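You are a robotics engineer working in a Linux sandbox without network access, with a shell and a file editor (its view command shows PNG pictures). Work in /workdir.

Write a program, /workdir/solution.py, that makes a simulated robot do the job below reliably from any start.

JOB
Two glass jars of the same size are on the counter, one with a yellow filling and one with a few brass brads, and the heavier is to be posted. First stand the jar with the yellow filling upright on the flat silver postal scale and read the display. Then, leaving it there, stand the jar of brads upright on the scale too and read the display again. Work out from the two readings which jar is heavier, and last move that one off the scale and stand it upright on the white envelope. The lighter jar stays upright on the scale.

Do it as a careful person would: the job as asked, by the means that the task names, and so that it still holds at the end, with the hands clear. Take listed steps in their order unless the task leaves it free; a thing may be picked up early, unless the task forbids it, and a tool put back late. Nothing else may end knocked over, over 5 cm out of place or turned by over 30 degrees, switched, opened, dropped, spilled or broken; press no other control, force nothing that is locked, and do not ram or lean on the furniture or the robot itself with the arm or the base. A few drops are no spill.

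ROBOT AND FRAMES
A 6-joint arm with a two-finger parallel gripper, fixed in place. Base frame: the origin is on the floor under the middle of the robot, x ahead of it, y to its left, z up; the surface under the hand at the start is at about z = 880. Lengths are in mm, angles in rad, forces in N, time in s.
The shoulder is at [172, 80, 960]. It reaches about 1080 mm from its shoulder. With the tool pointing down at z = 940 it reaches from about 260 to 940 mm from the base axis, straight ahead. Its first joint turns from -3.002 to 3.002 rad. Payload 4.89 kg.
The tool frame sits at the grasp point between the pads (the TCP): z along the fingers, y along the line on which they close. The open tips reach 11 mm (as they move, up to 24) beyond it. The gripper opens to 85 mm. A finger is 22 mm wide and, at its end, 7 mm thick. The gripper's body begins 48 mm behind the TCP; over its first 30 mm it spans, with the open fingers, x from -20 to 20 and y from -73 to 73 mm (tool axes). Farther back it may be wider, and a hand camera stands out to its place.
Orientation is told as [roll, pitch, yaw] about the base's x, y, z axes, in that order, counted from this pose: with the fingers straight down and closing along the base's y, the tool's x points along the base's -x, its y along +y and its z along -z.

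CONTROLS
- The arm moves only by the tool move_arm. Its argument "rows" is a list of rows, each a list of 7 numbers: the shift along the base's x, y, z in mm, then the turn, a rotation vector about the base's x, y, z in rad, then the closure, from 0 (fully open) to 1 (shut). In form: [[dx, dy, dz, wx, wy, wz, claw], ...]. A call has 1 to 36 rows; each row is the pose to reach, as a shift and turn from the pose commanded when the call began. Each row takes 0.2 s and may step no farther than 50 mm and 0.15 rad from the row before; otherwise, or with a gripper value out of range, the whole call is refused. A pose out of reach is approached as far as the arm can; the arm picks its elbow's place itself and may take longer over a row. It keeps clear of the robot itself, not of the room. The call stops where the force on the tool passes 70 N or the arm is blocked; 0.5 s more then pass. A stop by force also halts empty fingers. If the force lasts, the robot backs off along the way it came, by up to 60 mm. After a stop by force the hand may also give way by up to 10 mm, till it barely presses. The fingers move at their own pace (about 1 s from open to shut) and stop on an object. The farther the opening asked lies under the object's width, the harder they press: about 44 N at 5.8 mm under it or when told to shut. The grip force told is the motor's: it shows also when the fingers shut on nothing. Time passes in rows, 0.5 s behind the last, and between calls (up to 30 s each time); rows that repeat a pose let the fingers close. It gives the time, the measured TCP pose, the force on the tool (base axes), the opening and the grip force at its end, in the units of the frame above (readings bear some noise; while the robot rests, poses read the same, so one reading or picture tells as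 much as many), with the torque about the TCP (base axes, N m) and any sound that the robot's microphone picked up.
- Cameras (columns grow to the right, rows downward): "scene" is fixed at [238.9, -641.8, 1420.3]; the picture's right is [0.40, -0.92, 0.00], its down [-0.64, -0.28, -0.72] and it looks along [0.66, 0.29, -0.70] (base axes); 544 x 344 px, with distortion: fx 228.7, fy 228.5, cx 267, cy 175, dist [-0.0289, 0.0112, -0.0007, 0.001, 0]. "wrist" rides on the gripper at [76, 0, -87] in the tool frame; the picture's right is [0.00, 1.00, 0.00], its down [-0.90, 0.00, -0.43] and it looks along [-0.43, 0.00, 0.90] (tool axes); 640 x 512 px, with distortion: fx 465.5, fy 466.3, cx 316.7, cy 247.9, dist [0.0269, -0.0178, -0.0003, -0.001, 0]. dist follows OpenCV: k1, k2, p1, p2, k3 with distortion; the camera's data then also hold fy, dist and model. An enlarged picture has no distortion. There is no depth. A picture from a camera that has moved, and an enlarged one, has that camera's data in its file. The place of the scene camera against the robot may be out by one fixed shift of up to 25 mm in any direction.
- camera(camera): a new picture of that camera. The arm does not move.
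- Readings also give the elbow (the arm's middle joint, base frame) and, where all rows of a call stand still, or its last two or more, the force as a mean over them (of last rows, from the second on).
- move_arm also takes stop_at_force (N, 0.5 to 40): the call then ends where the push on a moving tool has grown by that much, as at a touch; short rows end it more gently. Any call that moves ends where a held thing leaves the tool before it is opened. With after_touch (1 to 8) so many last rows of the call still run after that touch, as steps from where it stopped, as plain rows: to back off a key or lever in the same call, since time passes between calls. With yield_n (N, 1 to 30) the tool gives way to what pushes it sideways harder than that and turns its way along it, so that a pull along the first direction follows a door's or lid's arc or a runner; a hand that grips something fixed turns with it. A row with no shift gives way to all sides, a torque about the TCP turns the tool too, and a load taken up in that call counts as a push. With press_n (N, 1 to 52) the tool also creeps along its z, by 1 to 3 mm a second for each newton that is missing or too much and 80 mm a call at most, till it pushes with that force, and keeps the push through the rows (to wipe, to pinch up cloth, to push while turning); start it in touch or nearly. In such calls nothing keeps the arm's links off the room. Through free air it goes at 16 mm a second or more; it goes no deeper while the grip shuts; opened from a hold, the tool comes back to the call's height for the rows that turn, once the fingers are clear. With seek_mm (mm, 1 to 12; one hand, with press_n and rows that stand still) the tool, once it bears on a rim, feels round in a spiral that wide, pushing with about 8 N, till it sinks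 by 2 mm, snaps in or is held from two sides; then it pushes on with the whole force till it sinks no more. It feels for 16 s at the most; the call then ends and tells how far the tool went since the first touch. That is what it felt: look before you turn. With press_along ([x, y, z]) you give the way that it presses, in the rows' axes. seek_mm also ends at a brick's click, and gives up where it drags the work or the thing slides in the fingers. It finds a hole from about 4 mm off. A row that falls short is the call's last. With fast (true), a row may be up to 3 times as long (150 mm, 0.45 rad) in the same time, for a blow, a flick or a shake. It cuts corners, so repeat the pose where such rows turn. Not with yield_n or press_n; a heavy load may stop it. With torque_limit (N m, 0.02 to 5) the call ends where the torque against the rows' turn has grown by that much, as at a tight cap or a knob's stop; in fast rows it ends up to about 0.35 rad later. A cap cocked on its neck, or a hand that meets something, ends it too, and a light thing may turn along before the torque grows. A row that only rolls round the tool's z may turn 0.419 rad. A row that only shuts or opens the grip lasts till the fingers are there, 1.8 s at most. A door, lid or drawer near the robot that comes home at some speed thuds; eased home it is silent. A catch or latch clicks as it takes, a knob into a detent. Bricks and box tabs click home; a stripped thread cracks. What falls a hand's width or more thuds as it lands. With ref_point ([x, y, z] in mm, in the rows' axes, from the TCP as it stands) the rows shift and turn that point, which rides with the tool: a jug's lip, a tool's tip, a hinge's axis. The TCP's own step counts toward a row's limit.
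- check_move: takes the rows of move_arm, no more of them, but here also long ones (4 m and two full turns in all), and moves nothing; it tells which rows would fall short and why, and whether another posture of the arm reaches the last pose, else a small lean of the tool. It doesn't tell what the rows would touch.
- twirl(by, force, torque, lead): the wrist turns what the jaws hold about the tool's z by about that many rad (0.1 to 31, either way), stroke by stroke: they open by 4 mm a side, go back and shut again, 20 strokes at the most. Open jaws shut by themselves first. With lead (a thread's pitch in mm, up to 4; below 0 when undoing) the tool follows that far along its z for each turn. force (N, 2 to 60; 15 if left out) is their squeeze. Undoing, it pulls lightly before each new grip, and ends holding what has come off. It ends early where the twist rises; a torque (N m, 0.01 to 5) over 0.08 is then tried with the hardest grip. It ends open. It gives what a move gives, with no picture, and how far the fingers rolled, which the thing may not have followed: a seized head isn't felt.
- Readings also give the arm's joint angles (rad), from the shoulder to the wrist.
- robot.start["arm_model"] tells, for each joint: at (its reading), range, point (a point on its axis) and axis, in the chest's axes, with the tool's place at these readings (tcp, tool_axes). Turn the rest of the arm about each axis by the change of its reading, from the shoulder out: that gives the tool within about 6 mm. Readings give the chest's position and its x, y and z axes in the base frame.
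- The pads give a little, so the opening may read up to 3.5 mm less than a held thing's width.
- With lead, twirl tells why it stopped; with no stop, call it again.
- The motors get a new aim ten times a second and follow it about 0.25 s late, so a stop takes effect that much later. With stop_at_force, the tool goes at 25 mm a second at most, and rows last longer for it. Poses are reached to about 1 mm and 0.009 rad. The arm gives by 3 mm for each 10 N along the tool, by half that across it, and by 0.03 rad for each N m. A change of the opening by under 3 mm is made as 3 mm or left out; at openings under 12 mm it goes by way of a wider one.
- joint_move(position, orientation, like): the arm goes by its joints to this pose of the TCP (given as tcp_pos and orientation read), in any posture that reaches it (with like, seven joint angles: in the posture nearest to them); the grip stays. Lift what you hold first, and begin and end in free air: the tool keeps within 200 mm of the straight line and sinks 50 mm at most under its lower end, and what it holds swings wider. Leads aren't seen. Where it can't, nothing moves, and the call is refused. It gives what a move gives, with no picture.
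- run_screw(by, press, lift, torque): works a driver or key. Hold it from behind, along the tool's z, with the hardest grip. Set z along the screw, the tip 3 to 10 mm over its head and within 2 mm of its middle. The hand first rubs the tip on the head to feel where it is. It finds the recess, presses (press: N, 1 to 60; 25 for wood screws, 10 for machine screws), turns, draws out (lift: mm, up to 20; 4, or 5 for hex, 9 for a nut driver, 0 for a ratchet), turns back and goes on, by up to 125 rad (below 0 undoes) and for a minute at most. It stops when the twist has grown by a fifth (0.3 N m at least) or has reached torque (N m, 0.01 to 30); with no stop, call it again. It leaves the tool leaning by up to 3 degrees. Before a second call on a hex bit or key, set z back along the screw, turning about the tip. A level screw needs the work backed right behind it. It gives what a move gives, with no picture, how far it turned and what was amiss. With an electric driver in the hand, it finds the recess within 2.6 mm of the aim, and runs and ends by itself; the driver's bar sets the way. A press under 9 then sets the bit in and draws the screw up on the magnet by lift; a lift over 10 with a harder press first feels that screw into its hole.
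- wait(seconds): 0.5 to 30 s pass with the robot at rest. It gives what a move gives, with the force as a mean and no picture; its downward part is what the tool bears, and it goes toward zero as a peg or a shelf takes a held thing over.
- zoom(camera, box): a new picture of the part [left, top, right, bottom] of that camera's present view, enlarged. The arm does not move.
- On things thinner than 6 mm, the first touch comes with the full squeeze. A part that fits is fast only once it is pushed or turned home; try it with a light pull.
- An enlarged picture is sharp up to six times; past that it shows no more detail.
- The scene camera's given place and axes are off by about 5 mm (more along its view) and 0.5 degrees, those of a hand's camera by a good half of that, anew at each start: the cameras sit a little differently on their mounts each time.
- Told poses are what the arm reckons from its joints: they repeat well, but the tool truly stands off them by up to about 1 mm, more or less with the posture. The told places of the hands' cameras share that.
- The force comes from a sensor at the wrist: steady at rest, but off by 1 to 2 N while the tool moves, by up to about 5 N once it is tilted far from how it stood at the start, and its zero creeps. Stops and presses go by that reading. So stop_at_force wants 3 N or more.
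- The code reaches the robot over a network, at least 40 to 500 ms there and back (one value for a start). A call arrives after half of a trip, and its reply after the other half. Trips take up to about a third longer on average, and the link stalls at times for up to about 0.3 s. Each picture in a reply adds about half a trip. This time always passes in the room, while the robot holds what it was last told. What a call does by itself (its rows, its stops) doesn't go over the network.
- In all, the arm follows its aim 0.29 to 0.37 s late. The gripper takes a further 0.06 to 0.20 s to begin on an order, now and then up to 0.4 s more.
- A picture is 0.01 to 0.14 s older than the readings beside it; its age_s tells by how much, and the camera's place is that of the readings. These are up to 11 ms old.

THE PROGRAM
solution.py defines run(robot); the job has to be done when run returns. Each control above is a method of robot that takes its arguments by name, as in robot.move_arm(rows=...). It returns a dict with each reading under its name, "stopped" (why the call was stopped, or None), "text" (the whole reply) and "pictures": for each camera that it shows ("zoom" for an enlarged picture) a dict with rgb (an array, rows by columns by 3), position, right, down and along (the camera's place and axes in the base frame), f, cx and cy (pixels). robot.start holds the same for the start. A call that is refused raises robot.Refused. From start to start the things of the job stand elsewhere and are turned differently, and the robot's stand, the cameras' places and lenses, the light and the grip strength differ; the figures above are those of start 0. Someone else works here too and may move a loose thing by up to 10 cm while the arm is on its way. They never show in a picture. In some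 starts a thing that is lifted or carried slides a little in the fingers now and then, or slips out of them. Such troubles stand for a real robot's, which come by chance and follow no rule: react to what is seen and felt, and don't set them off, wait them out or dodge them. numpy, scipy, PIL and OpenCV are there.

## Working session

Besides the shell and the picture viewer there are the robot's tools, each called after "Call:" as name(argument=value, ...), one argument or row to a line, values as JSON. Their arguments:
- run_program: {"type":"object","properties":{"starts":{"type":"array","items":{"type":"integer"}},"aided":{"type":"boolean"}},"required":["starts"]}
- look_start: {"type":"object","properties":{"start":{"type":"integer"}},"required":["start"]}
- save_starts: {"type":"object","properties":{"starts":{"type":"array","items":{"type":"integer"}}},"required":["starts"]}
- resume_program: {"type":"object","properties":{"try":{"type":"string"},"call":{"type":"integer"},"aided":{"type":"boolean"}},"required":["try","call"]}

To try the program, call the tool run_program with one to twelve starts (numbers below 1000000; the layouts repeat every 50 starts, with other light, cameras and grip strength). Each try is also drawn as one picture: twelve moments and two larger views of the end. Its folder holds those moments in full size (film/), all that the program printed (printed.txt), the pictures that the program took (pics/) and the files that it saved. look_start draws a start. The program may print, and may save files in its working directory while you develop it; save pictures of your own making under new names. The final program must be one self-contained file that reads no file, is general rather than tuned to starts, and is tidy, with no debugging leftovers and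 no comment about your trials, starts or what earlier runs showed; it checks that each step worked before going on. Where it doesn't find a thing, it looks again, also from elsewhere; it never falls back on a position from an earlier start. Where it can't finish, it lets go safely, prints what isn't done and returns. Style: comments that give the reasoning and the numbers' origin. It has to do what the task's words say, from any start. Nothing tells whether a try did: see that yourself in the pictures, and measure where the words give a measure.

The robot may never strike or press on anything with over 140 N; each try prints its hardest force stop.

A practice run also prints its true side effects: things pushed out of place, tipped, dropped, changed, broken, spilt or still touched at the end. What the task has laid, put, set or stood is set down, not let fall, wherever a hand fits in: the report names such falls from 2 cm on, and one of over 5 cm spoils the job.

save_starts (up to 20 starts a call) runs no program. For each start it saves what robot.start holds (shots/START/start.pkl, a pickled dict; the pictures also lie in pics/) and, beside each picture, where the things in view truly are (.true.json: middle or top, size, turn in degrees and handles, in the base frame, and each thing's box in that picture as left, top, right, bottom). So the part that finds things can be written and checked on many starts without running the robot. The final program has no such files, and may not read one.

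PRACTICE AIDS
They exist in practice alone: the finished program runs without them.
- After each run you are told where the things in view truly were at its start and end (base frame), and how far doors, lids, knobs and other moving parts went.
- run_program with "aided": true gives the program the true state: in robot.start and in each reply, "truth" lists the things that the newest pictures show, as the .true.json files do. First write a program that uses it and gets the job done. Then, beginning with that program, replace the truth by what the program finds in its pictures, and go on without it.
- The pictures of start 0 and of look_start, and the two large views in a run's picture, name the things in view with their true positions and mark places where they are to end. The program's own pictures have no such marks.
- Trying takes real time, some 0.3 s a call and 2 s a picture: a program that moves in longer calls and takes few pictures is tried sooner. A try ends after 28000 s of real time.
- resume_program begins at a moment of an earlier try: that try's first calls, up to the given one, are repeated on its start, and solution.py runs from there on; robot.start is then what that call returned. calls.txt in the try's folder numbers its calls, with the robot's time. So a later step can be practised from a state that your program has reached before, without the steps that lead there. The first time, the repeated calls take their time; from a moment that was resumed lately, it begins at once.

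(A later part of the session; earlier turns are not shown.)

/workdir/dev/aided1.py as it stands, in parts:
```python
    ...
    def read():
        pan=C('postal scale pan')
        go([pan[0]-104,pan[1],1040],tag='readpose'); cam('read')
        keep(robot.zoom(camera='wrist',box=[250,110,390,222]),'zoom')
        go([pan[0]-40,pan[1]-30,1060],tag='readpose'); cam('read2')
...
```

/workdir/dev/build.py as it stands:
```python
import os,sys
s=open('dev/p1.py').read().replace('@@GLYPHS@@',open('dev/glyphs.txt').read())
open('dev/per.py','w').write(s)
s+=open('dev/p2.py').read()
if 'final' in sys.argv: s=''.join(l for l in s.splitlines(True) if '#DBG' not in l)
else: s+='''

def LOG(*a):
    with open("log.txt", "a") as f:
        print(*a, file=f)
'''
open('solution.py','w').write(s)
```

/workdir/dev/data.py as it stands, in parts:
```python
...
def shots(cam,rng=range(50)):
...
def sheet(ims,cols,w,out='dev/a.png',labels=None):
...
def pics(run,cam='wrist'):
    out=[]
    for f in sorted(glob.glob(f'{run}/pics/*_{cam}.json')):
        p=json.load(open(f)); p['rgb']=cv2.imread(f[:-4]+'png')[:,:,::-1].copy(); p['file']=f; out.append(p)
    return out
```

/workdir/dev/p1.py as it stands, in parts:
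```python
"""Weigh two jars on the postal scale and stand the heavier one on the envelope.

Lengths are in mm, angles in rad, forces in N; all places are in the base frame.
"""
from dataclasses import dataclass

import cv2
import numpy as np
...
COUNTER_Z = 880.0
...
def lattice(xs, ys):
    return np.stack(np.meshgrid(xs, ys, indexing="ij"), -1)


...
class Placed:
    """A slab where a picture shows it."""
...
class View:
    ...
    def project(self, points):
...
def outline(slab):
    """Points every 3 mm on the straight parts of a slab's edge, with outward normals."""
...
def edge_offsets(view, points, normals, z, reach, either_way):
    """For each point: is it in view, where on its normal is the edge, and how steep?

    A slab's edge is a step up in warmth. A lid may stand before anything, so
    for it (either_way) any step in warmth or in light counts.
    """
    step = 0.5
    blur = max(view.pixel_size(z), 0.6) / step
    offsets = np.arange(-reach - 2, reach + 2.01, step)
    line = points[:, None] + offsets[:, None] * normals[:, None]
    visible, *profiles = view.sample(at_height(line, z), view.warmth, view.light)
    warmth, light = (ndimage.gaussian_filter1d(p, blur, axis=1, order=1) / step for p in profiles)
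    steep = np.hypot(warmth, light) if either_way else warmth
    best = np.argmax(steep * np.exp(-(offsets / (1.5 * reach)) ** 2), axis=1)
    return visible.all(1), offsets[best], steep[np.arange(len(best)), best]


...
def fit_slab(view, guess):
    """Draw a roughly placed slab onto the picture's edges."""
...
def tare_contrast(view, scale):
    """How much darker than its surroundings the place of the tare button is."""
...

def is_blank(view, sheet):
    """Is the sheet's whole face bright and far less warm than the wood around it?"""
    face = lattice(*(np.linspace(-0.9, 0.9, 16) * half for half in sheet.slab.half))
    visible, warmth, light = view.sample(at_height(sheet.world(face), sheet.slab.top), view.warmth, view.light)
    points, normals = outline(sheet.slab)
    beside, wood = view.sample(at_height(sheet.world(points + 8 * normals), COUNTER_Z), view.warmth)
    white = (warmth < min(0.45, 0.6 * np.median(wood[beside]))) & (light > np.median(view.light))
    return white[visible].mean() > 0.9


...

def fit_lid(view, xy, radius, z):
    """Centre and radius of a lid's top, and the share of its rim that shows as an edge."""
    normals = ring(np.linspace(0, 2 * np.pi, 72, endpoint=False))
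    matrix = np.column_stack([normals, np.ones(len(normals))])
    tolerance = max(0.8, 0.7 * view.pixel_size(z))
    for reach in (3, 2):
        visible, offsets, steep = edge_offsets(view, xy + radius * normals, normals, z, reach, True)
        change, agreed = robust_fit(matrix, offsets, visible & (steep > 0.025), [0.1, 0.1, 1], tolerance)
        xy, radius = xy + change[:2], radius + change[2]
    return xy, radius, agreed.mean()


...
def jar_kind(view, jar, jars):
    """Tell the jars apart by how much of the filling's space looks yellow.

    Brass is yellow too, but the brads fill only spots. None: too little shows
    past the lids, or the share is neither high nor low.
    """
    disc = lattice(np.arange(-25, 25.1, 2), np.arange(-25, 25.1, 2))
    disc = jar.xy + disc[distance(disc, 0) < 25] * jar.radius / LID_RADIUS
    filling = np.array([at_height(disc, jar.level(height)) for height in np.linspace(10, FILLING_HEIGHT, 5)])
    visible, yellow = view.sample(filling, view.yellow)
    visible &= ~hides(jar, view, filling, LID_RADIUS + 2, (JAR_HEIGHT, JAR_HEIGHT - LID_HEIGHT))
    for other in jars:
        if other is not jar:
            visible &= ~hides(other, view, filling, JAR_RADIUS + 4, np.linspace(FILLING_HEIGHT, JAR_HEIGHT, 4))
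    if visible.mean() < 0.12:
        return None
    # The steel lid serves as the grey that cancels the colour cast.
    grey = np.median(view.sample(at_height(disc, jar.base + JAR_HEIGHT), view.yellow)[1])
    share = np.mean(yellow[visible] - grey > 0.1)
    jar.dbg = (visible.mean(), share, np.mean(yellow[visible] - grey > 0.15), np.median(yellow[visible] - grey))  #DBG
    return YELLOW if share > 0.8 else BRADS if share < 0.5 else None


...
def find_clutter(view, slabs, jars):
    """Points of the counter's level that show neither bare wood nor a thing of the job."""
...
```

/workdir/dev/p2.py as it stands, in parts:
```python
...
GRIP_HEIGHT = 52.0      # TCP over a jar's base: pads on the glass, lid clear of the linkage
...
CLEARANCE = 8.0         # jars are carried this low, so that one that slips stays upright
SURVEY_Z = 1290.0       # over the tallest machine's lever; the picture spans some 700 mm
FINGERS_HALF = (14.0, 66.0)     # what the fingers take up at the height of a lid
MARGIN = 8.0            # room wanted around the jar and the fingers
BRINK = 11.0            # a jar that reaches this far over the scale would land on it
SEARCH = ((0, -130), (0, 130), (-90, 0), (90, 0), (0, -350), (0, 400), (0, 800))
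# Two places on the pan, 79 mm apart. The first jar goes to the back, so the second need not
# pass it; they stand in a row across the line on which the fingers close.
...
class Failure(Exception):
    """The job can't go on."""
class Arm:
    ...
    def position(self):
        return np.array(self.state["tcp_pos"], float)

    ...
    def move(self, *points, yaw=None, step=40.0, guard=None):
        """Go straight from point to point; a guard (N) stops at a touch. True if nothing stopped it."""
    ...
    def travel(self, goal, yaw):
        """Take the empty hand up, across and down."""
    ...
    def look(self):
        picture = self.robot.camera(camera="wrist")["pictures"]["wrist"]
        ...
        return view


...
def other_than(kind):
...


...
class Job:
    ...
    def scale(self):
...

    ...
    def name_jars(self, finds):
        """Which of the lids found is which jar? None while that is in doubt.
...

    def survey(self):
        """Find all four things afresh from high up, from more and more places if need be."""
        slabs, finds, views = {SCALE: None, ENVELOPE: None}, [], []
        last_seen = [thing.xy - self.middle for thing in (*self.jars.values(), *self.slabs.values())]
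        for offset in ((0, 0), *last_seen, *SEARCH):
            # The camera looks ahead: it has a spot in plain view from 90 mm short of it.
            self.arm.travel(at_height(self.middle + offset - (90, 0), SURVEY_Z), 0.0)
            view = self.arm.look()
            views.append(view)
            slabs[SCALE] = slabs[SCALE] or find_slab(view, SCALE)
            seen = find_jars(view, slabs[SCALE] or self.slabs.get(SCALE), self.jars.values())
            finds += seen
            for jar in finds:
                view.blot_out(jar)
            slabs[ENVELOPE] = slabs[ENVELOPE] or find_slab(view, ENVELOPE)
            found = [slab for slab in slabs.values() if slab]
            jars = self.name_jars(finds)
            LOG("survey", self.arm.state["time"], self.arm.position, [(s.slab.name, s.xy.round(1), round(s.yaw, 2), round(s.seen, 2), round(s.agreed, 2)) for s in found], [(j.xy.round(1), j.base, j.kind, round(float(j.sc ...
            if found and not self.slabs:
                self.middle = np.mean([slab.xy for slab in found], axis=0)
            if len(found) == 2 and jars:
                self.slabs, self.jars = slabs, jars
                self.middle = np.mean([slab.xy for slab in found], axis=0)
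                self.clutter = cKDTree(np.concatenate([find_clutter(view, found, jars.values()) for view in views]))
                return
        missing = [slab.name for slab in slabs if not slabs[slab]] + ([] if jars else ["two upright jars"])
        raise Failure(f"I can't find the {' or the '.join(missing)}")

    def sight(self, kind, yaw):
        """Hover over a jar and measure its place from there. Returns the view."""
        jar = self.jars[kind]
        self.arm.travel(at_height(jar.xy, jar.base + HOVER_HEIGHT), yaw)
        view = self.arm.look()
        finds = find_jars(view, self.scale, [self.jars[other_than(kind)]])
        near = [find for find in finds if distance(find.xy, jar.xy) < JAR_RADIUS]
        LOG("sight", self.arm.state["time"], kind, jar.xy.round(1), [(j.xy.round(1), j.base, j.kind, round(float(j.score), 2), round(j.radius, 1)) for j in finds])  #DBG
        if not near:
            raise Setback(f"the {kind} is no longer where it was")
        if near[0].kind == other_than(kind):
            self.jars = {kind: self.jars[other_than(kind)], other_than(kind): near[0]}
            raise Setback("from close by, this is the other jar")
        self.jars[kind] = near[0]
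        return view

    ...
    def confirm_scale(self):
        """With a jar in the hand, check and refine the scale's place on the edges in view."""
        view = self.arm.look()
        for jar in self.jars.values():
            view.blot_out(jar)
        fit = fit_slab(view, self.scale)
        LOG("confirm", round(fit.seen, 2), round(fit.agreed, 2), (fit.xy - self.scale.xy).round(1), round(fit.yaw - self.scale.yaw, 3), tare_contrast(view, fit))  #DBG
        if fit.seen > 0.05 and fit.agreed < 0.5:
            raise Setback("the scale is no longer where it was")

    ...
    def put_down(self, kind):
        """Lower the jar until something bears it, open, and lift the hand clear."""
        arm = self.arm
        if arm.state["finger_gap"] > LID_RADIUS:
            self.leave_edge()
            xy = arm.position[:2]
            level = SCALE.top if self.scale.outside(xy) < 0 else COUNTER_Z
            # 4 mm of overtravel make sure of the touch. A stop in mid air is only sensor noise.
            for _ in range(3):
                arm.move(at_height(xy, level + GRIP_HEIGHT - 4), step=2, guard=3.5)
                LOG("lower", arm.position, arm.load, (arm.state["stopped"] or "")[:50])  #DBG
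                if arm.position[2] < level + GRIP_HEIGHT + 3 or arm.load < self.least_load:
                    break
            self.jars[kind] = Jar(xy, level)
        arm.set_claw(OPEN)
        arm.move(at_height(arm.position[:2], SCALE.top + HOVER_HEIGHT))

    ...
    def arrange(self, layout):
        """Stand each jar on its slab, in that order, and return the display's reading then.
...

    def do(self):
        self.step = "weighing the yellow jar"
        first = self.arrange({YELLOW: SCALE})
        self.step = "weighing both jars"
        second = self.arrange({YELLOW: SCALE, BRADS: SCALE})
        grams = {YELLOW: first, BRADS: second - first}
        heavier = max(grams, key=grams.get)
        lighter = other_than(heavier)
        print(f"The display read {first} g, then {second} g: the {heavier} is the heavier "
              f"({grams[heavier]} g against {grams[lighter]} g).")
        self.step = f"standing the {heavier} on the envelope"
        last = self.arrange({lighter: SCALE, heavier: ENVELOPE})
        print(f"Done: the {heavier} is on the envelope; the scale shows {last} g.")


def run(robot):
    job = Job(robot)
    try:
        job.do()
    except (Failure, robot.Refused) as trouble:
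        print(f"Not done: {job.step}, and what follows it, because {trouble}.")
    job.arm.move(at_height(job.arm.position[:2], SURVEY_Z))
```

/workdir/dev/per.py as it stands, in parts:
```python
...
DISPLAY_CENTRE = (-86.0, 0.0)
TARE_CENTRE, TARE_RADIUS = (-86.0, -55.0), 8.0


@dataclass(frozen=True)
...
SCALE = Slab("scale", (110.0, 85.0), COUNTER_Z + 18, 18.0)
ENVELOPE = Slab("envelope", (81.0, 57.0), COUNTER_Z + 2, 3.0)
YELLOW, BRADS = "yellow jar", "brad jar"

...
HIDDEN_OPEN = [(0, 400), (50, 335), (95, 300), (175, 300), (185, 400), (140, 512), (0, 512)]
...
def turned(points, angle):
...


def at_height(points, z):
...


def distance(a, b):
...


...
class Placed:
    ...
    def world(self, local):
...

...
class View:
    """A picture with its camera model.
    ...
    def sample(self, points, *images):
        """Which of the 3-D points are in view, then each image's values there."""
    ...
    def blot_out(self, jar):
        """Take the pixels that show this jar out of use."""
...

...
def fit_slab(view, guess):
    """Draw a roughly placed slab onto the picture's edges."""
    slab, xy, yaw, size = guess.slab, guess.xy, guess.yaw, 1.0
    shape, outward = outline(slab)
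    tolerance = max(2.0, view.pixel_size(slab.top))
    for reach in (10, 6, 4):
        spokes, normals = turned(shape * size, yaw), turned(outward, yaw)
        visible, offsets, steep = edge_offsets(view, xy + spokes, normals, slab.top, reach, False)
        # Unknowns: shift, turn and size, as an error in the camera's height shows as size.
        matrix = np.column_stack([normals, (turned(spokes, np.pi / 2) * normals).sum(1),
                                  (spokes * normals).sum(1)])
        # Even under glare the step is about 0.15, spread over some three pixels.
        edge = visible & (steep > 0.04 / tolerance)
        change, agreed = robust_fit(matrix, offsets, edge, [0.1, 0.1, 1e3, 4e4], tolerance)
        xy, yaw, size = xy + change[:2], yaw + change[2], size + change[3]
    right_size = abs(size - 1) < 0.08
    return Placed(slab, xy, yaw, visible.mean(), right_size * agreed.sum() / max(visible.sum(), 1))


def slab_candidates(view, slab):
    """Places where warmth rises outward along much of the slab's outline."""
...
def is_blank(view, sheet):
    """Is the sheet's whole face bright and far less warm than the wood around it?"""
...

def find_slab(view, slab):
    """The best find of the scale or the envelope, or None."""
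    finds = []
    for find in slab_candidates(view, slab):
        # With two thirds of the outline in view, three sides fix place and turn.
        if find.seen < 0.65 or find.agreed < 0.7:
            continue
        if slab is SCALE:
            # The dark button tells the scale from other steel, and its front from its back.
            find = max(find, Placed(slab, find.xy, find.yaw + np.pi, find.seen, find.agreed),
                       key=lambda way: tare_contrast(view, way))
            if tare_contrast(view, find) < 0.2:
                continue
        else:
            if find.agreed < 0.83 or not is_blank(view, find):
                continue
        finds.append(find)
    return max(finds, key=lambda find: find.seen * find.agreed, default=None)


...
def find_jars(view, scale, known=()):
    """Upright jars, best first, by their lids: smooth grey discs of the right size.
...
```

View /workdir/dev/a.png

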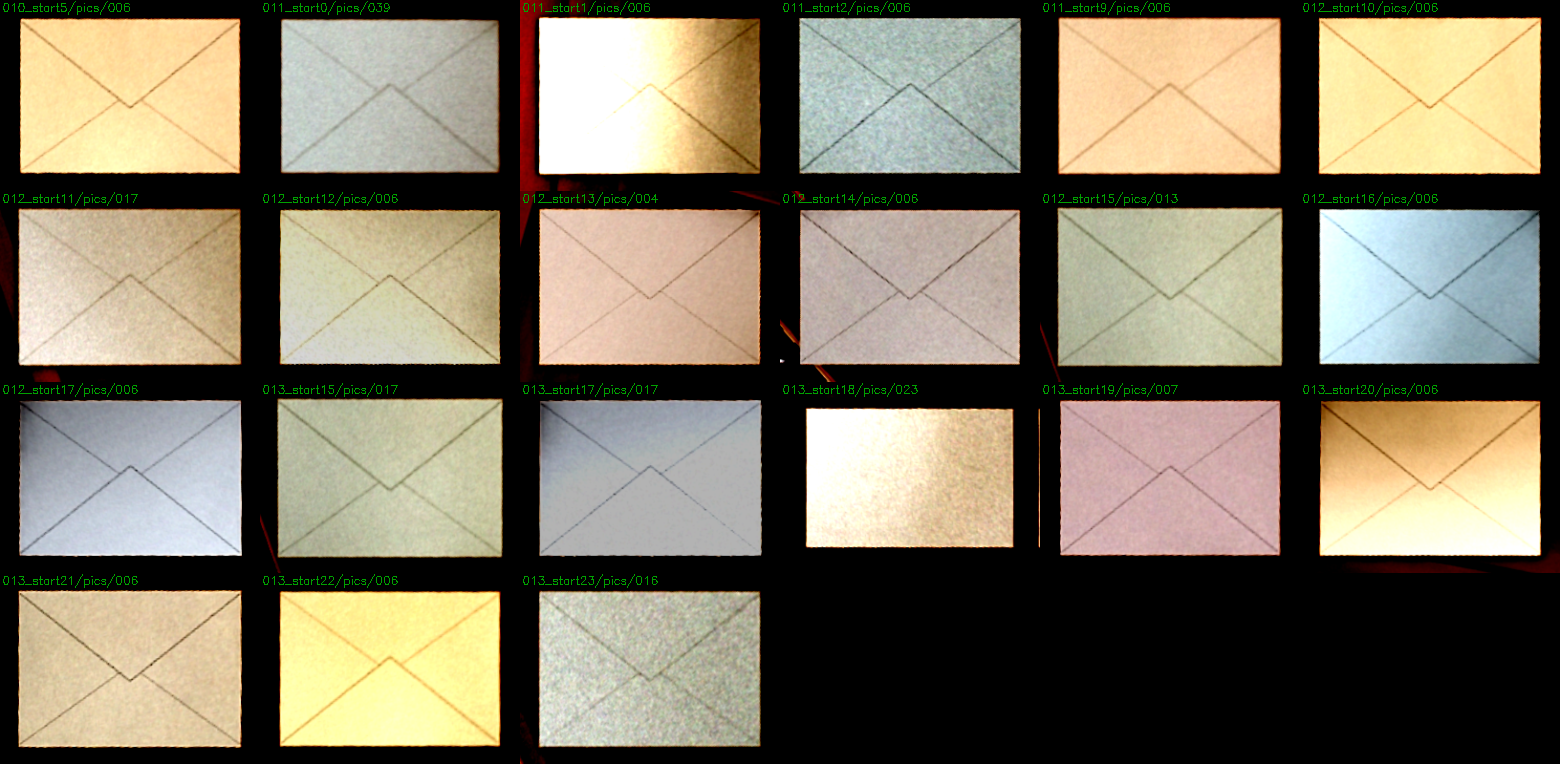

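```bash
cd /workdir; python - <<'E'
s=open('dev/p1.py').read()
s=s.replace('''    right_size = abs(size - 1) < 0.08
''','''    right_size = abs(size - 1) < 0.08
    SIZES.append(size)  #DBG
''')
s=s.replace('''def find_slab(view, slab):''','''def flap_contrast(view, sheet):
    """How much darker than the paper beside them the two edges of a flap are."""
    offsets = np.arange(-6, 6.1, 0.5)       # across an edge
    contrasts = []
    for way in (1, -1):                     # the flap may hang from either long side
        edges = []
        for side in (1, -1):
            corner, tip = np.multiply(ENVELOPE.half, (side, way)), np.array([0, -way * FLAP_TIP])
            normal = turned(tip - corner, np.pi / 2) / distance(tip, corner)
            strip = np.linspace(corner, tip, 100)[8:, None] + offsets[:, None] * normal
            visible, light = view.sample(at_height(sheet.world(strip), ENVELOPE.top), view.light)
            if visible.all(1).sum() > 15:
                profile = light[visible.all(1)].mean(0)
                edges.append(np.max(np.minimum(profile[:-12], profile[12:]) - profile[6:-6]))
        contrasts.append(max(edges, default=0))
    return max(contrasts)


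def find_slab(view, slab):''')
s=s.replace('''YELLOW, BRADS = "yellow jar"''','''SIZES = []  #DBG
YELLOW, BRADS = "yellow jar"''')
s=s.replace('''TARE_CENTRE, TARE_RADIUS = (-86.0, -55.0), 8.0
''','''TARE_CENTRE, TARE_RADIUS = (-86.0, -55.0), 8.0
FLAP_TIP = 9.0                               # the envelope's flap ends this far past its middle
''')
open('dev/p1.py','w').write(s)
E
python dev/build.py
cat > dev/t_flap.py <<'E'
import sys; sys.path.insert(0,'dev')
from data import *; from per import *
import per
from multiprocessing import Pool
cv2.setNumThreads(1)
def f(r):
    out=[]
    s=int(r.split('start')[1])%50
    T=shots('scene',[s])[0]['known']
    for p in pics(r):
        if p['position'][2]<1330: continue
        v=View(p,HIDDEN_OPEN)
        per.SIZES.clear(); C=slab_candidates(v,SCALE); sc=None
        for c,z in zip(C,list(per.SIZES)):
            if c.seen>.65 and c.agreed>.7 and distance(c.xy,T['postal scale pan']['c'][:2]-(18,0))<20: out.append(('S',p['file'],z,0,0)); sc=c
        for j in find_jars(v,sc): v.blot_out(j)
        per.SIZES.clear(); C=slab_candidates(v,ENVELOPE)
        for c,z in zip(C,list(per.SIZES)):
            true=distance(c.xy,T['envelope']['c'][:2])<20
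            if c.seen>.65 and c.agreed>.83 and is_blank(v,c): out.append(('E' if true else 'F',p['file'],z,flap_contrast(v,c),c.seen))
            elif true and c.seen>.65: out.append(('M',p['file'],z,c.agreed,c.seen))
            elif c.seen>.65: out.append(('N',p['file'],z,flap_contrast(v,c),c.agreed))
    return out
R=sorted(glob.glob(sys.argv[1]))
O=sum(Pool(8).map(f,R),[])
for k in 'SEFM':
    L=[o for o in O if o[0]==k]
    print(k,len(L))
    if not L: continue
    print(' size',np.percentile([o[2] for o in L],[0,5,50,95,100]).round(3),'flap',np.percentile([o[3] for o in L],[0,5,50,95,100]).round(4))
    if k!='S':
        for o in sorted(L,key=lambda o:o[3])[:8]: print('  ',o[1],np.round(o[2:],4))
E
nproc; time python dev/t_flap.py 'runs/01[0-3]_*'
```

```text
2
S 285
 size [0.985 0.993 1.005 1.018 1.026] flap [0. 0. 0. 0. 0.]
E 182
 size [1.004 1.009 1.018 1.038 1.044] flap [0.0155 0.0204 0.033  0.0486 0.0529]
   runs/013_start17/pics/027_wrist.json [1.0182 0.0155 1.    ]
   runs/013_start17/pics/017_wrist.json [1.0163 0.0155 1.    ]
   runs/011_start0/pics/101_wrist.json [1.0094 0.0176 1.    ]
   runs/012_start12/pics/092_wrist.json [1.0082 0.0178 1.    ]
   runs/011_start0/pics/110_wrist.json [1.0092 0.0182 1.    ]
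   runs/011_start0/pics/094_wrist.json [1.0094 0.0189 1.    ]
   runs/011_start0/pics/083_wrist.json [1.0092 0.0189 1.    ]
   runs/011_start0/pics/154_wrist.json [1.0095 0.02   1.    ]
F 1
 size [0.932 0.932 0.932 0.932 0.932] flap [-0.0123 -0.0123 -0.0123 -0.0123 -0.0123]
   runs/013_start18/pics/023_wrist.json [ 0.932  -0.0123  1.    ]
M 0
real	2m50.734s
user	5m22.914s
sys	0m5.693s
```

```bash
cd /workdir; cp dev/p1.py dev/p1_v13.py; cp dev/p2.py dev/p2_v13.py; python - <<'E'
import re
s=open('dev/p1.py').read()
def rep(a,b):
    global s
    assert s.count(a)==1,(s.count(a),a)
    s=s.replace(a,b)
rep('''    right_size = abs(size - 1) < 0.08
    SIZES.append(size)  #DBG
''','''    right_size = 0.96 < size < 1.08     # bright things bloom; a 4 x 6 inch sheet is 0.93
''')
rep('SIZES = []  #DBG\n','')
a=s.index('def is_blank'); b=s.index('def fit_lid')
s=s[:a]+'''def flap_contrast(view, sheet):
    """How much darker than the paper 3 mm to either side the edge of a flap is."""
    across = np.arange(-6, 6.1, 0.5)[:, None]
    contrasts = [0.0]
    for corner in lattice((-1, 1), (-1, 1)).reshape(-1, 2) * ENVELOPE.half:
        tip = np.array([0, -np.sign(corner[1]) * FLAP_TIP])
        normal = turned(tip - corner, np.pi / 2) / distance(tip, corner)
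        strip = np.linspace(corner, tip, 100)[8:, None] + across * normal
        visible, light = view.sample(at_height(sheet.world(strip), ENVELOPE.top), view.light)
        if visible.all(1).sum() > 30:       # averaging along the edge removes the grain
            profile = light[visible.all(1)].mean(0)
            contrasts.append(np.max(np.minimum(profile[:-12], profile[12:]) - profile[6:-6]))
    return max(contrasts)


def is_envelope(view, sheet):
    """Is the whole face bright and far less warm than the wood, and has it a flap?"""
    face = lattice(*(np.linspace(-0.9, 0.9, 16) * half for half in ENVELOPE.half))
    visible, warmth, light = view.sample(at_height(sheet.world(face), ENVELOPE.top), view.warmth, view.light)
    points, normals = outline(ENVELOPE)
    beside, wood = view.sample(at_height(sheet.world(points + 8 * normals), COUNTER_Z), view.warmth)
    white = (warmth < min(0.45, 0.6 * np.median(wood[beside]))) & (light > np.median(view.light))
    # A flap's edge is 2 to 5 % darker than the paper, unless the picture is burnt out there.
    burnt_out = np.median(light[visible]) > np.log(250 + 12)
    return white[visible].mean() > 0.9 and (burnt_out or flap_contrast(view, sheet) > 0.008)


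def find_slab(view, slab):
    """The best find of the scale or the envelope, or None."""
    finds = []
    for find in slab_candidates(view, slab):
        # With two thirds of the outline in view, three sides fix place and turn.
        if find.seen < 0.65 or find.agreed < 0.7:
            continue
        if slab is SCALE:
            # The dark button tells the scale from other steel, and its front from its back.
            find = max(find, Placed(slab, find.xy, find.yaw + np.pi, find.seen, find.agreed),
                       key=lambda way: tare_contrast(view, way))
            if tare_contrast(view, find) > 0.2:
                finds.append(find)
        elif is_envelope(view, find):
            finds.append(find)
    return max(finds, key=lambda find: find.seen * find.agreed, default=None)


'''+s[b:]
rep('''    jar.dbg = (visible.mean(), share, np.mean(yellow[visible] - grey > 0.15), np.median(yellow[visible] - grey))  #DBG
''','')
open('dev/p1.py','w').write(s)
E
python dev/build.py
cat > dev/t_flap.py <<'E'
import sys; sys.path.insert(0,'dev')
from data import *; from per import *
from multiprocessing import Pool
cv2.setNumThreads(1)
def f(r):
    out=[]
    s=int(r.split('start')[1])%50
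    T=shots('scene',[s])[0]['known']
    for p in pics(r):
        if p['position'][2]<1330: continue
        v=View(p,HIDDEN_OPEN)
        C=slab_candidates(v,SCALE); sc=None
        for c in C:
            if distance(c.xy,T['postal scale pan']['c'][:2]-(18,0))<20 and c.seen>.65: out.append(('S',p['file'],c.agreed,c.seen,0)); sc=c
        for j in find_jars(v,sc): v.blot_out(j)
        for c in slab_candidates(v,ENVELOPE):
            true=distance(c.xy,T['envelope']['c'][:2])<20
            if c.seen>.65 and c.agreed>.7 and is_envelope(v,c): out.append(('E' if true else 'F',p['file'],flap_contrast(v,c),c.agreed,c.seen))
            elif true and c.seen>.65: out.append(('M',p['file'],flap_contrast(v,c),c.agreed,c.seen))
            elif c.seen>.65 and c.agreed>.5: out.append(('N',p['file'],-c.agreed,flap_contrast(v,c),is_envelope(v,c)))
    return out
R=sorted(glob.glob(sys.argv[1]))
O=sum(Pool(2).map(f,R),[])
for k in 'SEFMN':
    L=[o for o in O if o[0]==k]
    print(k,len(L))
    for o in sorted(L,key=lambda o:o[2])[:(14 if k=='S' else 6)]: print('  ',o[1],np.round(o[2:],4))
E
time python dev/t_flap.py 'runs/01[0-3]_*'
```

```text
S 289
   runs/013_start17/pics/011_wrist.json [0.6048 1.     0.    ]
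   runs/012_start17/pics/008_wrist.json [0.6857 1.     0.    ]
   runs/013_start17/pics/003_wrist.json [0.6905 1.     0.    ]
   runs/012_start17/pics/113_wrist.json [0.6952 1.     0.    ]
   runs/013_start17/pics/008_wrist.json [0.7048 1.     0.    ]
   runs/012_start17/pics/003_wrist.json [0.719 1.    0.   ]
   runs/013_start17/pics/006_wrist.json [0.719 1.    0.   ]
   runs/012_start17/pics/083_wrist.json [0.7286 1.     0.    ]
   runs/012_start17/pics/045_wrist.json [0.7381 1.     0.    ]
   runs/012_start17/pics/058_wrist.json [0.7429 1.     0.    ]
   runs/012_start17/pics/130_wrist.json [0.7435 0.9095 0.    ]
   runs/013_start17/pics/053_wrist.json [0.7476 1.     0.    ]
   runs/013_start17/pics/089_wrist.json [0.7476 1.     0.    ]
   runs/012_start17/pics/132_wrist.json [0.7524 1.     0.    ]
E 182
   runs/013_start17/pics/027_wrist.json [0.0155 1.     1.    ]
   runs/013_start17/pics/017_wrist.json [0.0155 1.     1.    ]
   runs/011_start0/pics/101_wrist.json [0.0176 1.     1.    ]
   runs/012_start12/pics/092_wrist.json [0.0178 1.     1.    ]
   runs/011_start0/pics/110_wrist.json [0.0182 1.     1.    ]
   runs/011_start0/pics/094_wrist.json [0.0189 1.     1.    ]
F 17
   runs/012_start12/pics/092_wrist.json [0.0078 0.7655 0.8239]
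   runs/013_start19/pics/089_wrist.json [0.0081 0.7431 0.8182]
   runs/012_start14/pics/094_wrist.json [0.0083 0.7762 0.8125]
   runs/012_start12/pics/079_wrist.json [0.0109 0.7655 0.8239]
   runs/010_start5/pics/076_wrist.json [0.0114 0.7847 0.8182]
   runs/012_start17/pics/111_wrist.json [0.0137 0.7344 0.7273]
M 0
N 406
   runs/011_start0/pics/110_wrist.json [-0.7778  0.0066  0.    ]
   runs/011_start0/pics/175_wrist.json [-0.7607  0.0444  0.    ]
   runs/013_start18/pics/060_wrist.json [-0.75    0.0091  0.    ]
   runs/013_start18/pics/128_wrist.json [-0.7438  0.0103  0.    ]
   runs/011_start9/pics/151_wrist.json [-0.7417  0.0408  0.    ]
   runs/012_start15/pics/110_wrist.json [-0.7385  0.0092  0.    ]
real	3m1.273s
user	5m30.029s
sys	0m4.300s
```

```bash
cd /workdir; python - <<'E'
s=open('dev/p1.py').read()
s=s.replace("        elif is_envelope(view, find):","        elif find.agreed > 0.83 and is_envelope(view, find):     # a corner of the scale has 0.78")
open('dev/p1.py','w').write(s)
E
python dev/build.py; cat > dev/t_edge.py <<'E'
import sys; sys.path.insert(0,'dev')
from data import *; from per import *
ims=[]
for f in sys.argv[1:]:
    r=f.split('/pics')[0]; p=[p for p in pics(r) if p['file'].startswith(f)][0]
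    T=shots('scene',[int(r.split('start')[1])%50])[0]['known']
    v=View(p,HIDDEN_OPEN); c=fit_slab(v,Placed(SCALE,T['postal scale pan']['c'][:2]-(18,0),0.0))
    sh,out=outline(SCALE); P=c.world(sh); N=turned(out,c.yaw)
    vis,off,st=edge_offsets(v,P,N,SCALE.top,4,False)
    im=cv2.resize(p['rgb'],None,fx=2,fy=2); w=cv2.resize(np.dstack([np.clip(v.warmth*250+60,0,255)]*3).astype(np.uint8),None,fx=2,fy=2)
    for q,o,s in zip(v.project(at_height(P+off[:,None]*N,SCALE.top)),off,st):
        cv2.circle(w,(int(q[0]*2+.5),int(q[1]*2+.5)),1,(0,255,0) if abs(o)<2 and s>.02 else (255,0,0) if s>.02 else (0,0,255),-1)
    m=v.project(at_height(c.xy[None],898))[0]*2; x,y=int(np.clip(m[0]-260,0,760)),int(np.clip(m[1]-260,0,500))
    ims+=[im[y:y+520,x:x+520],w[y:y+520,x:x+520]]; print(c.agreed)
sheet(ims,4,390)
E
python dev/t_edge.py runs/013_start17/pics/011 runs/013_start17/pics/003
```

```text
0.6047619047619047
0.6952380952380952
```

View /workdir/dev/a.png

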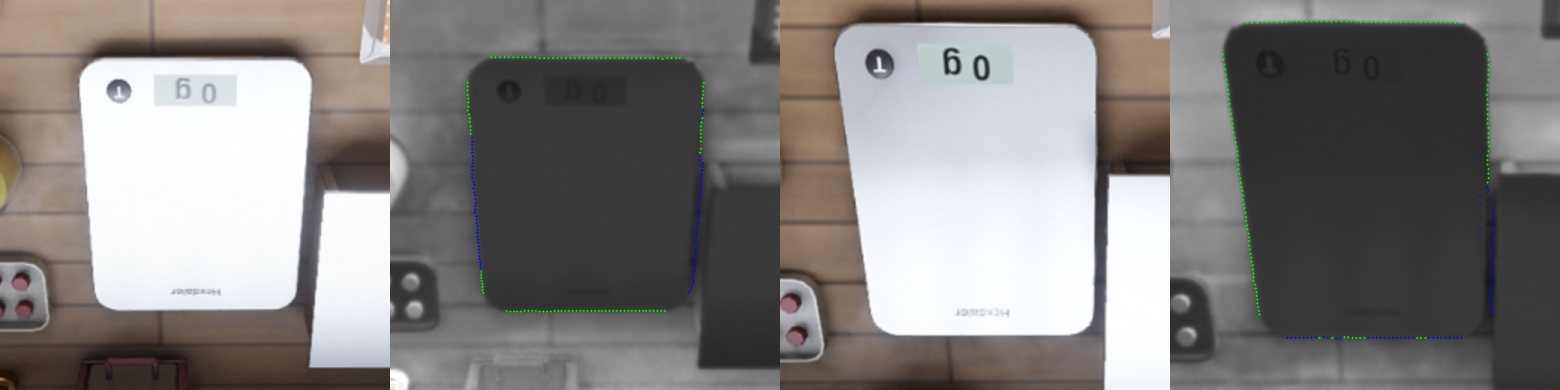

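```bash
cd /workdir; python - <<'E'
s=open('dev/p1.py').read()
def rep(a,b):
    global s
    assert s.count(a)==1,(s.count(a),a)
    s=s.replace(a,b)
rep('''    A slab's edge is a step up in warmth. A lid may stand before anything, so
    for it (either_way) any step in warmth or in light counts.
''','''    A slab's edge is a step up in warmth; where glare pales the wood, the fall in light
    helps out. A lid may stand before anything, so for it (either_way) any step counts.
''')
rep("if either_way else warmth\n","if either_way else warmth + 0.1 * np.maximum(-light, 0)\n")
open('dev/p1.py','w').write(s)
E
python dev/build.py
cat > dev/t_flap.py <<'E'
import sys; sys.path.insert(0,'dev')
from data import *; from per import *
from multiprocessing import Pool
cv2.setNumThreads(1)
def f(r):
    out=[]
    s=int(r.split('start')[1])%50
    T=shots('scene',[s])[0]['known']; c0=T['postal scale pan']['c'][:2]-(18,0)
    for p in pics(r):
        if p['position'][2]<1330: continue
        v=View(p,HIDDEN_OPEN)
        C=slab_candidates(v,SCALE); sc=None
        for c in C:
            if c.seen<.65: continue
            t=max(tare_contrast(v,Placed(SCALE,c.xy,c.yaw+a)) for a in(0,np.pi))
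            if distance(c.xy,c0)<20: out.append(('S',p['file'],c.agreed,c.seen,t)); out.append(('T',p['file'],t,c.seen,c.agreed)); sc=c
            elif t>.2: out.append(('X',p['file'],-c.agreed,c.seen,t))
        if sc is None:
            c=fit_slab(v,Placed(SCALE,c0,0.0))
            if c.seen>.68: out.append(('Y',p['file'],c.agreed,c.seen,0))
        for j in find_jars(v,sc): v.blot_out(j)
        for c in slab_candidates(v,ENVELOPE):
            true=distance(c.xy,T['envelope']['c'][:2])<20
            if c.seen<.65: continue
            if is_envelope(v,c): out.append(('E',p['file'],c.agreed,flap_contrast(v,c),c.seen) if true else ('F',p['file'],-c.agreed,flap_contrast(v,c),*(c.xy-c0)))
            elif true: out.append(('M',p['file'],flap_contrast(v,c),c.agreed,c.seen))
    return out
R=sorted(glob.glob(sys.argv[1]))
O=sum(Pool(2).map(f,R),[])
np.set_printoptions(suppress=True)
for k in 'STXYEFM':
    L=[o for o in O if o[0]==k]
    print(k,len(L))
    for o in sorted(L,key=lambda o:o[2])[:5]: print('  ',o[1],np.round(o[2:],4))
E
time python dev/t_flap.py 'runs/01[0-3]_*'
```

```text
S 289
   runs/012_start17/pics/113_wrist.json [0.781  1.     0.6857]
   runs/013_start17/pics/011_wrist.json [0.8143 1.     0.4859]
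   runs/012_start17/pics/045_wrist.json [0.8286 1.     0.6604]
   runs/012_start17/pics/058_wrist.json [0.8286 1.     0.6527]
   runs/012_start17/pics/132_wrist.json [0.8286 1.     0.6504]
T 289
   runs/013_start17/pics/013_wrist.json [0.0903 0.7905 0.9578]
   runs/013_start18/pics/013_wrist.json [0.2017 0.7905 1.    ]
   runs/013_start19/pics/007_wrist.json [0.4544 0.8143 1.    ]
   runs/013_start19/pics/111_wrist.json [0.461  0.9238 1.    ]
   runs/013_start19/pics/052_wrist.json [0.4647 0.9286 0.9949]
X 43
   runs/012_start13/pics/007_wrist.json [-0.5667  1.      0.3031]
   runs/013_start18/pics/023_wrist.json [-0.5333  1.      0.3696]
   runs/012_start12/pics/079_wrist.json [-0.4688  0.9143  0.2746]
   runs/012_start12/pics/054_wrist.json [-0.4667  0.9286  0.2703]
   runs/012_start12/pics/016_wrist.json [-0.4639  0.9238  0.2912]
Y 0
E 182
   runs/013_start18/pics/149_wrist.json [0.9689 0.0405 0.9148]
   runs/013_start18/pics/060_wrist.json [0.9716 0.0453 1.    ]
   runs/013_start18/pics/093_wrist.json [0.9716 0.0455 1.    ]
   runs/013_start18/pics/116_wrist.json [0.9716 0.0405 1.    ]
   runs/013_start18/pics/128_wrist.json [0.9716 0.0438 1.    ]
F 420
   runs/010_start5/pics/076_wrist.json [ -0.7847   0.0116 -44.3695   3.8867]
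   runs/010_start5/pics/091_wrist.json [ -0.7847   0.0144 -44.3068   3.484 ]
   runs/013_start19/pics/089_wrist.json [ -0.7847   0.0152 -44.6264  -0.9552]
   runs/012_start13/pics/081_wrist.json [ -0.7832   0.0157 -46.4024   4.4111]
   runs/012_start14/pics/081_wrist.json [ -0.7778   0.0202 -44.6306   5.9951]
M 0
real	2m58.948s
user	5m29.690s
sys	0m3.842s
```

```bash
cd /workdir; python - <<'E'
def rep(a,b):
    global s
    assert s.count(a)==1,(s.count(a),a)
    s=s.replace(a,b)
s=open('dev/p1.py').read()
rep("        elif find.agreed > 0.83 and is_envelope(view, find):     # a corner of the scale has 0.78\n",
    "        # Laid over the scale's front, an envelope's outline can agree by three quarters.\n        elif find.agreed > 0.85 and is_envelope(view, find):\n")
rep('''"""Weigh two jars on the postal scale and stand the heavier one on the envelope.

Lengths''','''"""Weigh two jars on the postal scale and stand the heavier one on the envelope.

The wrist camera finds the scale and the envelope by their outlines and the jars by
their lids. Each jar is gripped from above, carried low and set down by touch. A fresh
look follows every step, and a step that did not work is done again.

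Lengths''')
open('dev/p1.py','w').write(s)

s=open('dev/p2.py').read()
rep('''SEARCH = ((0, -130), (0, 130), (-90, 0), (90, 0), (0, -350), (0, 400), (0, 800))
''','''# Spots to look at, from the middle of the work outward, overlapping by half a picture or more.
SEARCH = np.array([(-90, -130), (-90, 0), (-90, 130), (90, 0), (90, -200), (-90, -350),
                   (-90, 400), (90, 400), (0, 750)])
''')
rep('''SURVEY_Z = 1290.0       # over the tallest machine's lever; the picture spans some 700 mm
''','''SURVEY_Z = 1290.0       # over the tallest machine's lever; the picture spans some 700 mm
SURVEY_REACH = 690.0    # the arm gets this far from the base axis at that height
''')
a=s.index('    def survey(self):'); b=s.index('    def sight(self')
s=s[:a]+'''    def views_from_above(self, spots):
        """Look at the spots in turn, but never twice from about the same place."""
        visited = []
        while spots:
            # The camera looks ahead: it has a spot in plain view from 90 mm short of it.
            place = spots.pop(0) - (90, 0)
            place = place * min(1, SURVEY_REACH / distance(place, 0))
            if all(distance(place, earlier) > 50 for earlier in visited):
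                visited.append(place)
                self.arm.travel(at_height(place, SURVEY_Z), 0.0)
                yield self.arm.look()

    def survey(self):
        """Find all four things afresh from high up, from more and more places if need be."""
        slabs, finds, views = {SCALE: None, ENVELOPE: None}, [], []
        last_seen = [thing.xy for thing in (*self.jars.values(), *self.slabs.values())]
        spots = [self.middle, *last_seen, *(self.middle + SEARCH)]
        for view in self.views_from_above(spots):
            views.append(view)
            if slabs[SCALE] is None:
                slabs[SCALE] = find_slab(view, SCALE)
                if slabs[SCALE] and not last_seen:      # the rest is most likely near it
                    spots[:] = slabs[SCALE].xy + SEARCH
            seen = find_jars(view, slabs[SCALE] or self.slabs.get(SCALE), self.jars.values())
            finds += seen
            for jar in finds:
                view.blot_out(jar)
            slabs[ENVELOPE] = slabs[ENVELOPE] or find_slab(view, ENVELOPE)
            jars = self.name_jars(finds)
            LOG("survey", self.arm.state["time"], self.arm.position, [(s.slab.name, s.xy.round(1), round(s.yaw, 2), round(s.seen, 2), round(s.agreed, 2)) for s in slabs.values() if s], [(j.xy.round(1), j.base, j.kind, round(float(j.score), 2)) for j in seen])  #DBG
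            if all(slabs.values()) and jars:
                self.slabs, self.jars = slabs, jars
                self.middle = (slabs[SCALE].xy + slabs[ENVELOPE].xy) / 2
                self.clutter = cKDTree(np.concatenate(
                    [find_clutter(view, slabs.values(), jars.values()) for view in views]))
                return
        missing = [f"the {slab.name}" for slab in slabs if not slabs[slab]]
        raise Failure("I can't find " + " or ".join(missing + ([] if jars else ["both jars upright"])))

'''+s[b:]
rep('''"""With a jar in the hand, check and refine the scale's place on the edges in view."""''',
    '''"""With a jar in the hand, check the scale's place on what is in view of its edge."""''')
rep('''            # 4 mm of overtravel make sure of the touch. A stop in mid air is only sensor noise.
            for _ in range(3):
                arm.move(at_height(xy, level + GRIP_HEIGHT - 4), step=2, guard=3.5)
''','''            # Aiming 4 mm under the counter makes sure of a touch, whatever lies below.
            # A stop in mid air, with the weight still in the hand, is only sensor noise.
            for _ in range(3):
                arm.move(at_height(xy, COUNTER_Z + GRIP_HEIGHT - 4), step=2, guard=3.5)
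''')
a=s.index('    def do(self):')
s=s[:a]+'''    def do(self):
        self.step = "weighing the yellow jar"
        first = self.arrange({YELLOW: SCALE})
        self.step = "weighing both jars"
        second = self.arrange({YELLOW: SCALE, BRADS: SCALE})
        grams = {YELLOW: first, BRADS: second - first}
        print(f"The display read {first} g, then {second} g: "
              f"the {YELLOW} weighs {grams[YELLOW]} g, the {BRADS} {grams[BRADS]} g.")
        if min(grams.values()) < 50:        # the glass alone weighs more
            raise Failure("those can't be the weights of two jars")
        heavier = max(grams, key=grams.get)
        lighter = other_than(heavier)
        self.step = f"standing the {heavier} on the envelope"
        last = self.arrange({lighter: SCALE, heavier: ENVELOPE})
        if abs(last - grams[lighter]) > 2:  # each reading is rounded to a gram
            raise Failure(f"the scale now shows {last} g, which is not the {lighter}'s weight")
        print(f"Done: the {heavier} stands on the envelope and the {lighter} on the scale.")


def run(robot):
    job = Job(robot)
    try:
        job.do()
    except (Failure, robot.Refused) as trouble:
        print(f"Not done, from {job.step} on: {trouble}.")
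    # The hand is open and empty by now; end with it well clear of everything.
    job.arm.move(at_height(job.arm.position[:2], SURVEY_Z))
'''
open('dev/p2.py','w').write(s)
E
python dev/build.py; python -c "import solution"; python -m pyflakes solution.py 2>&1 | head
```

```text
python3.13: No module named pyflakes
```

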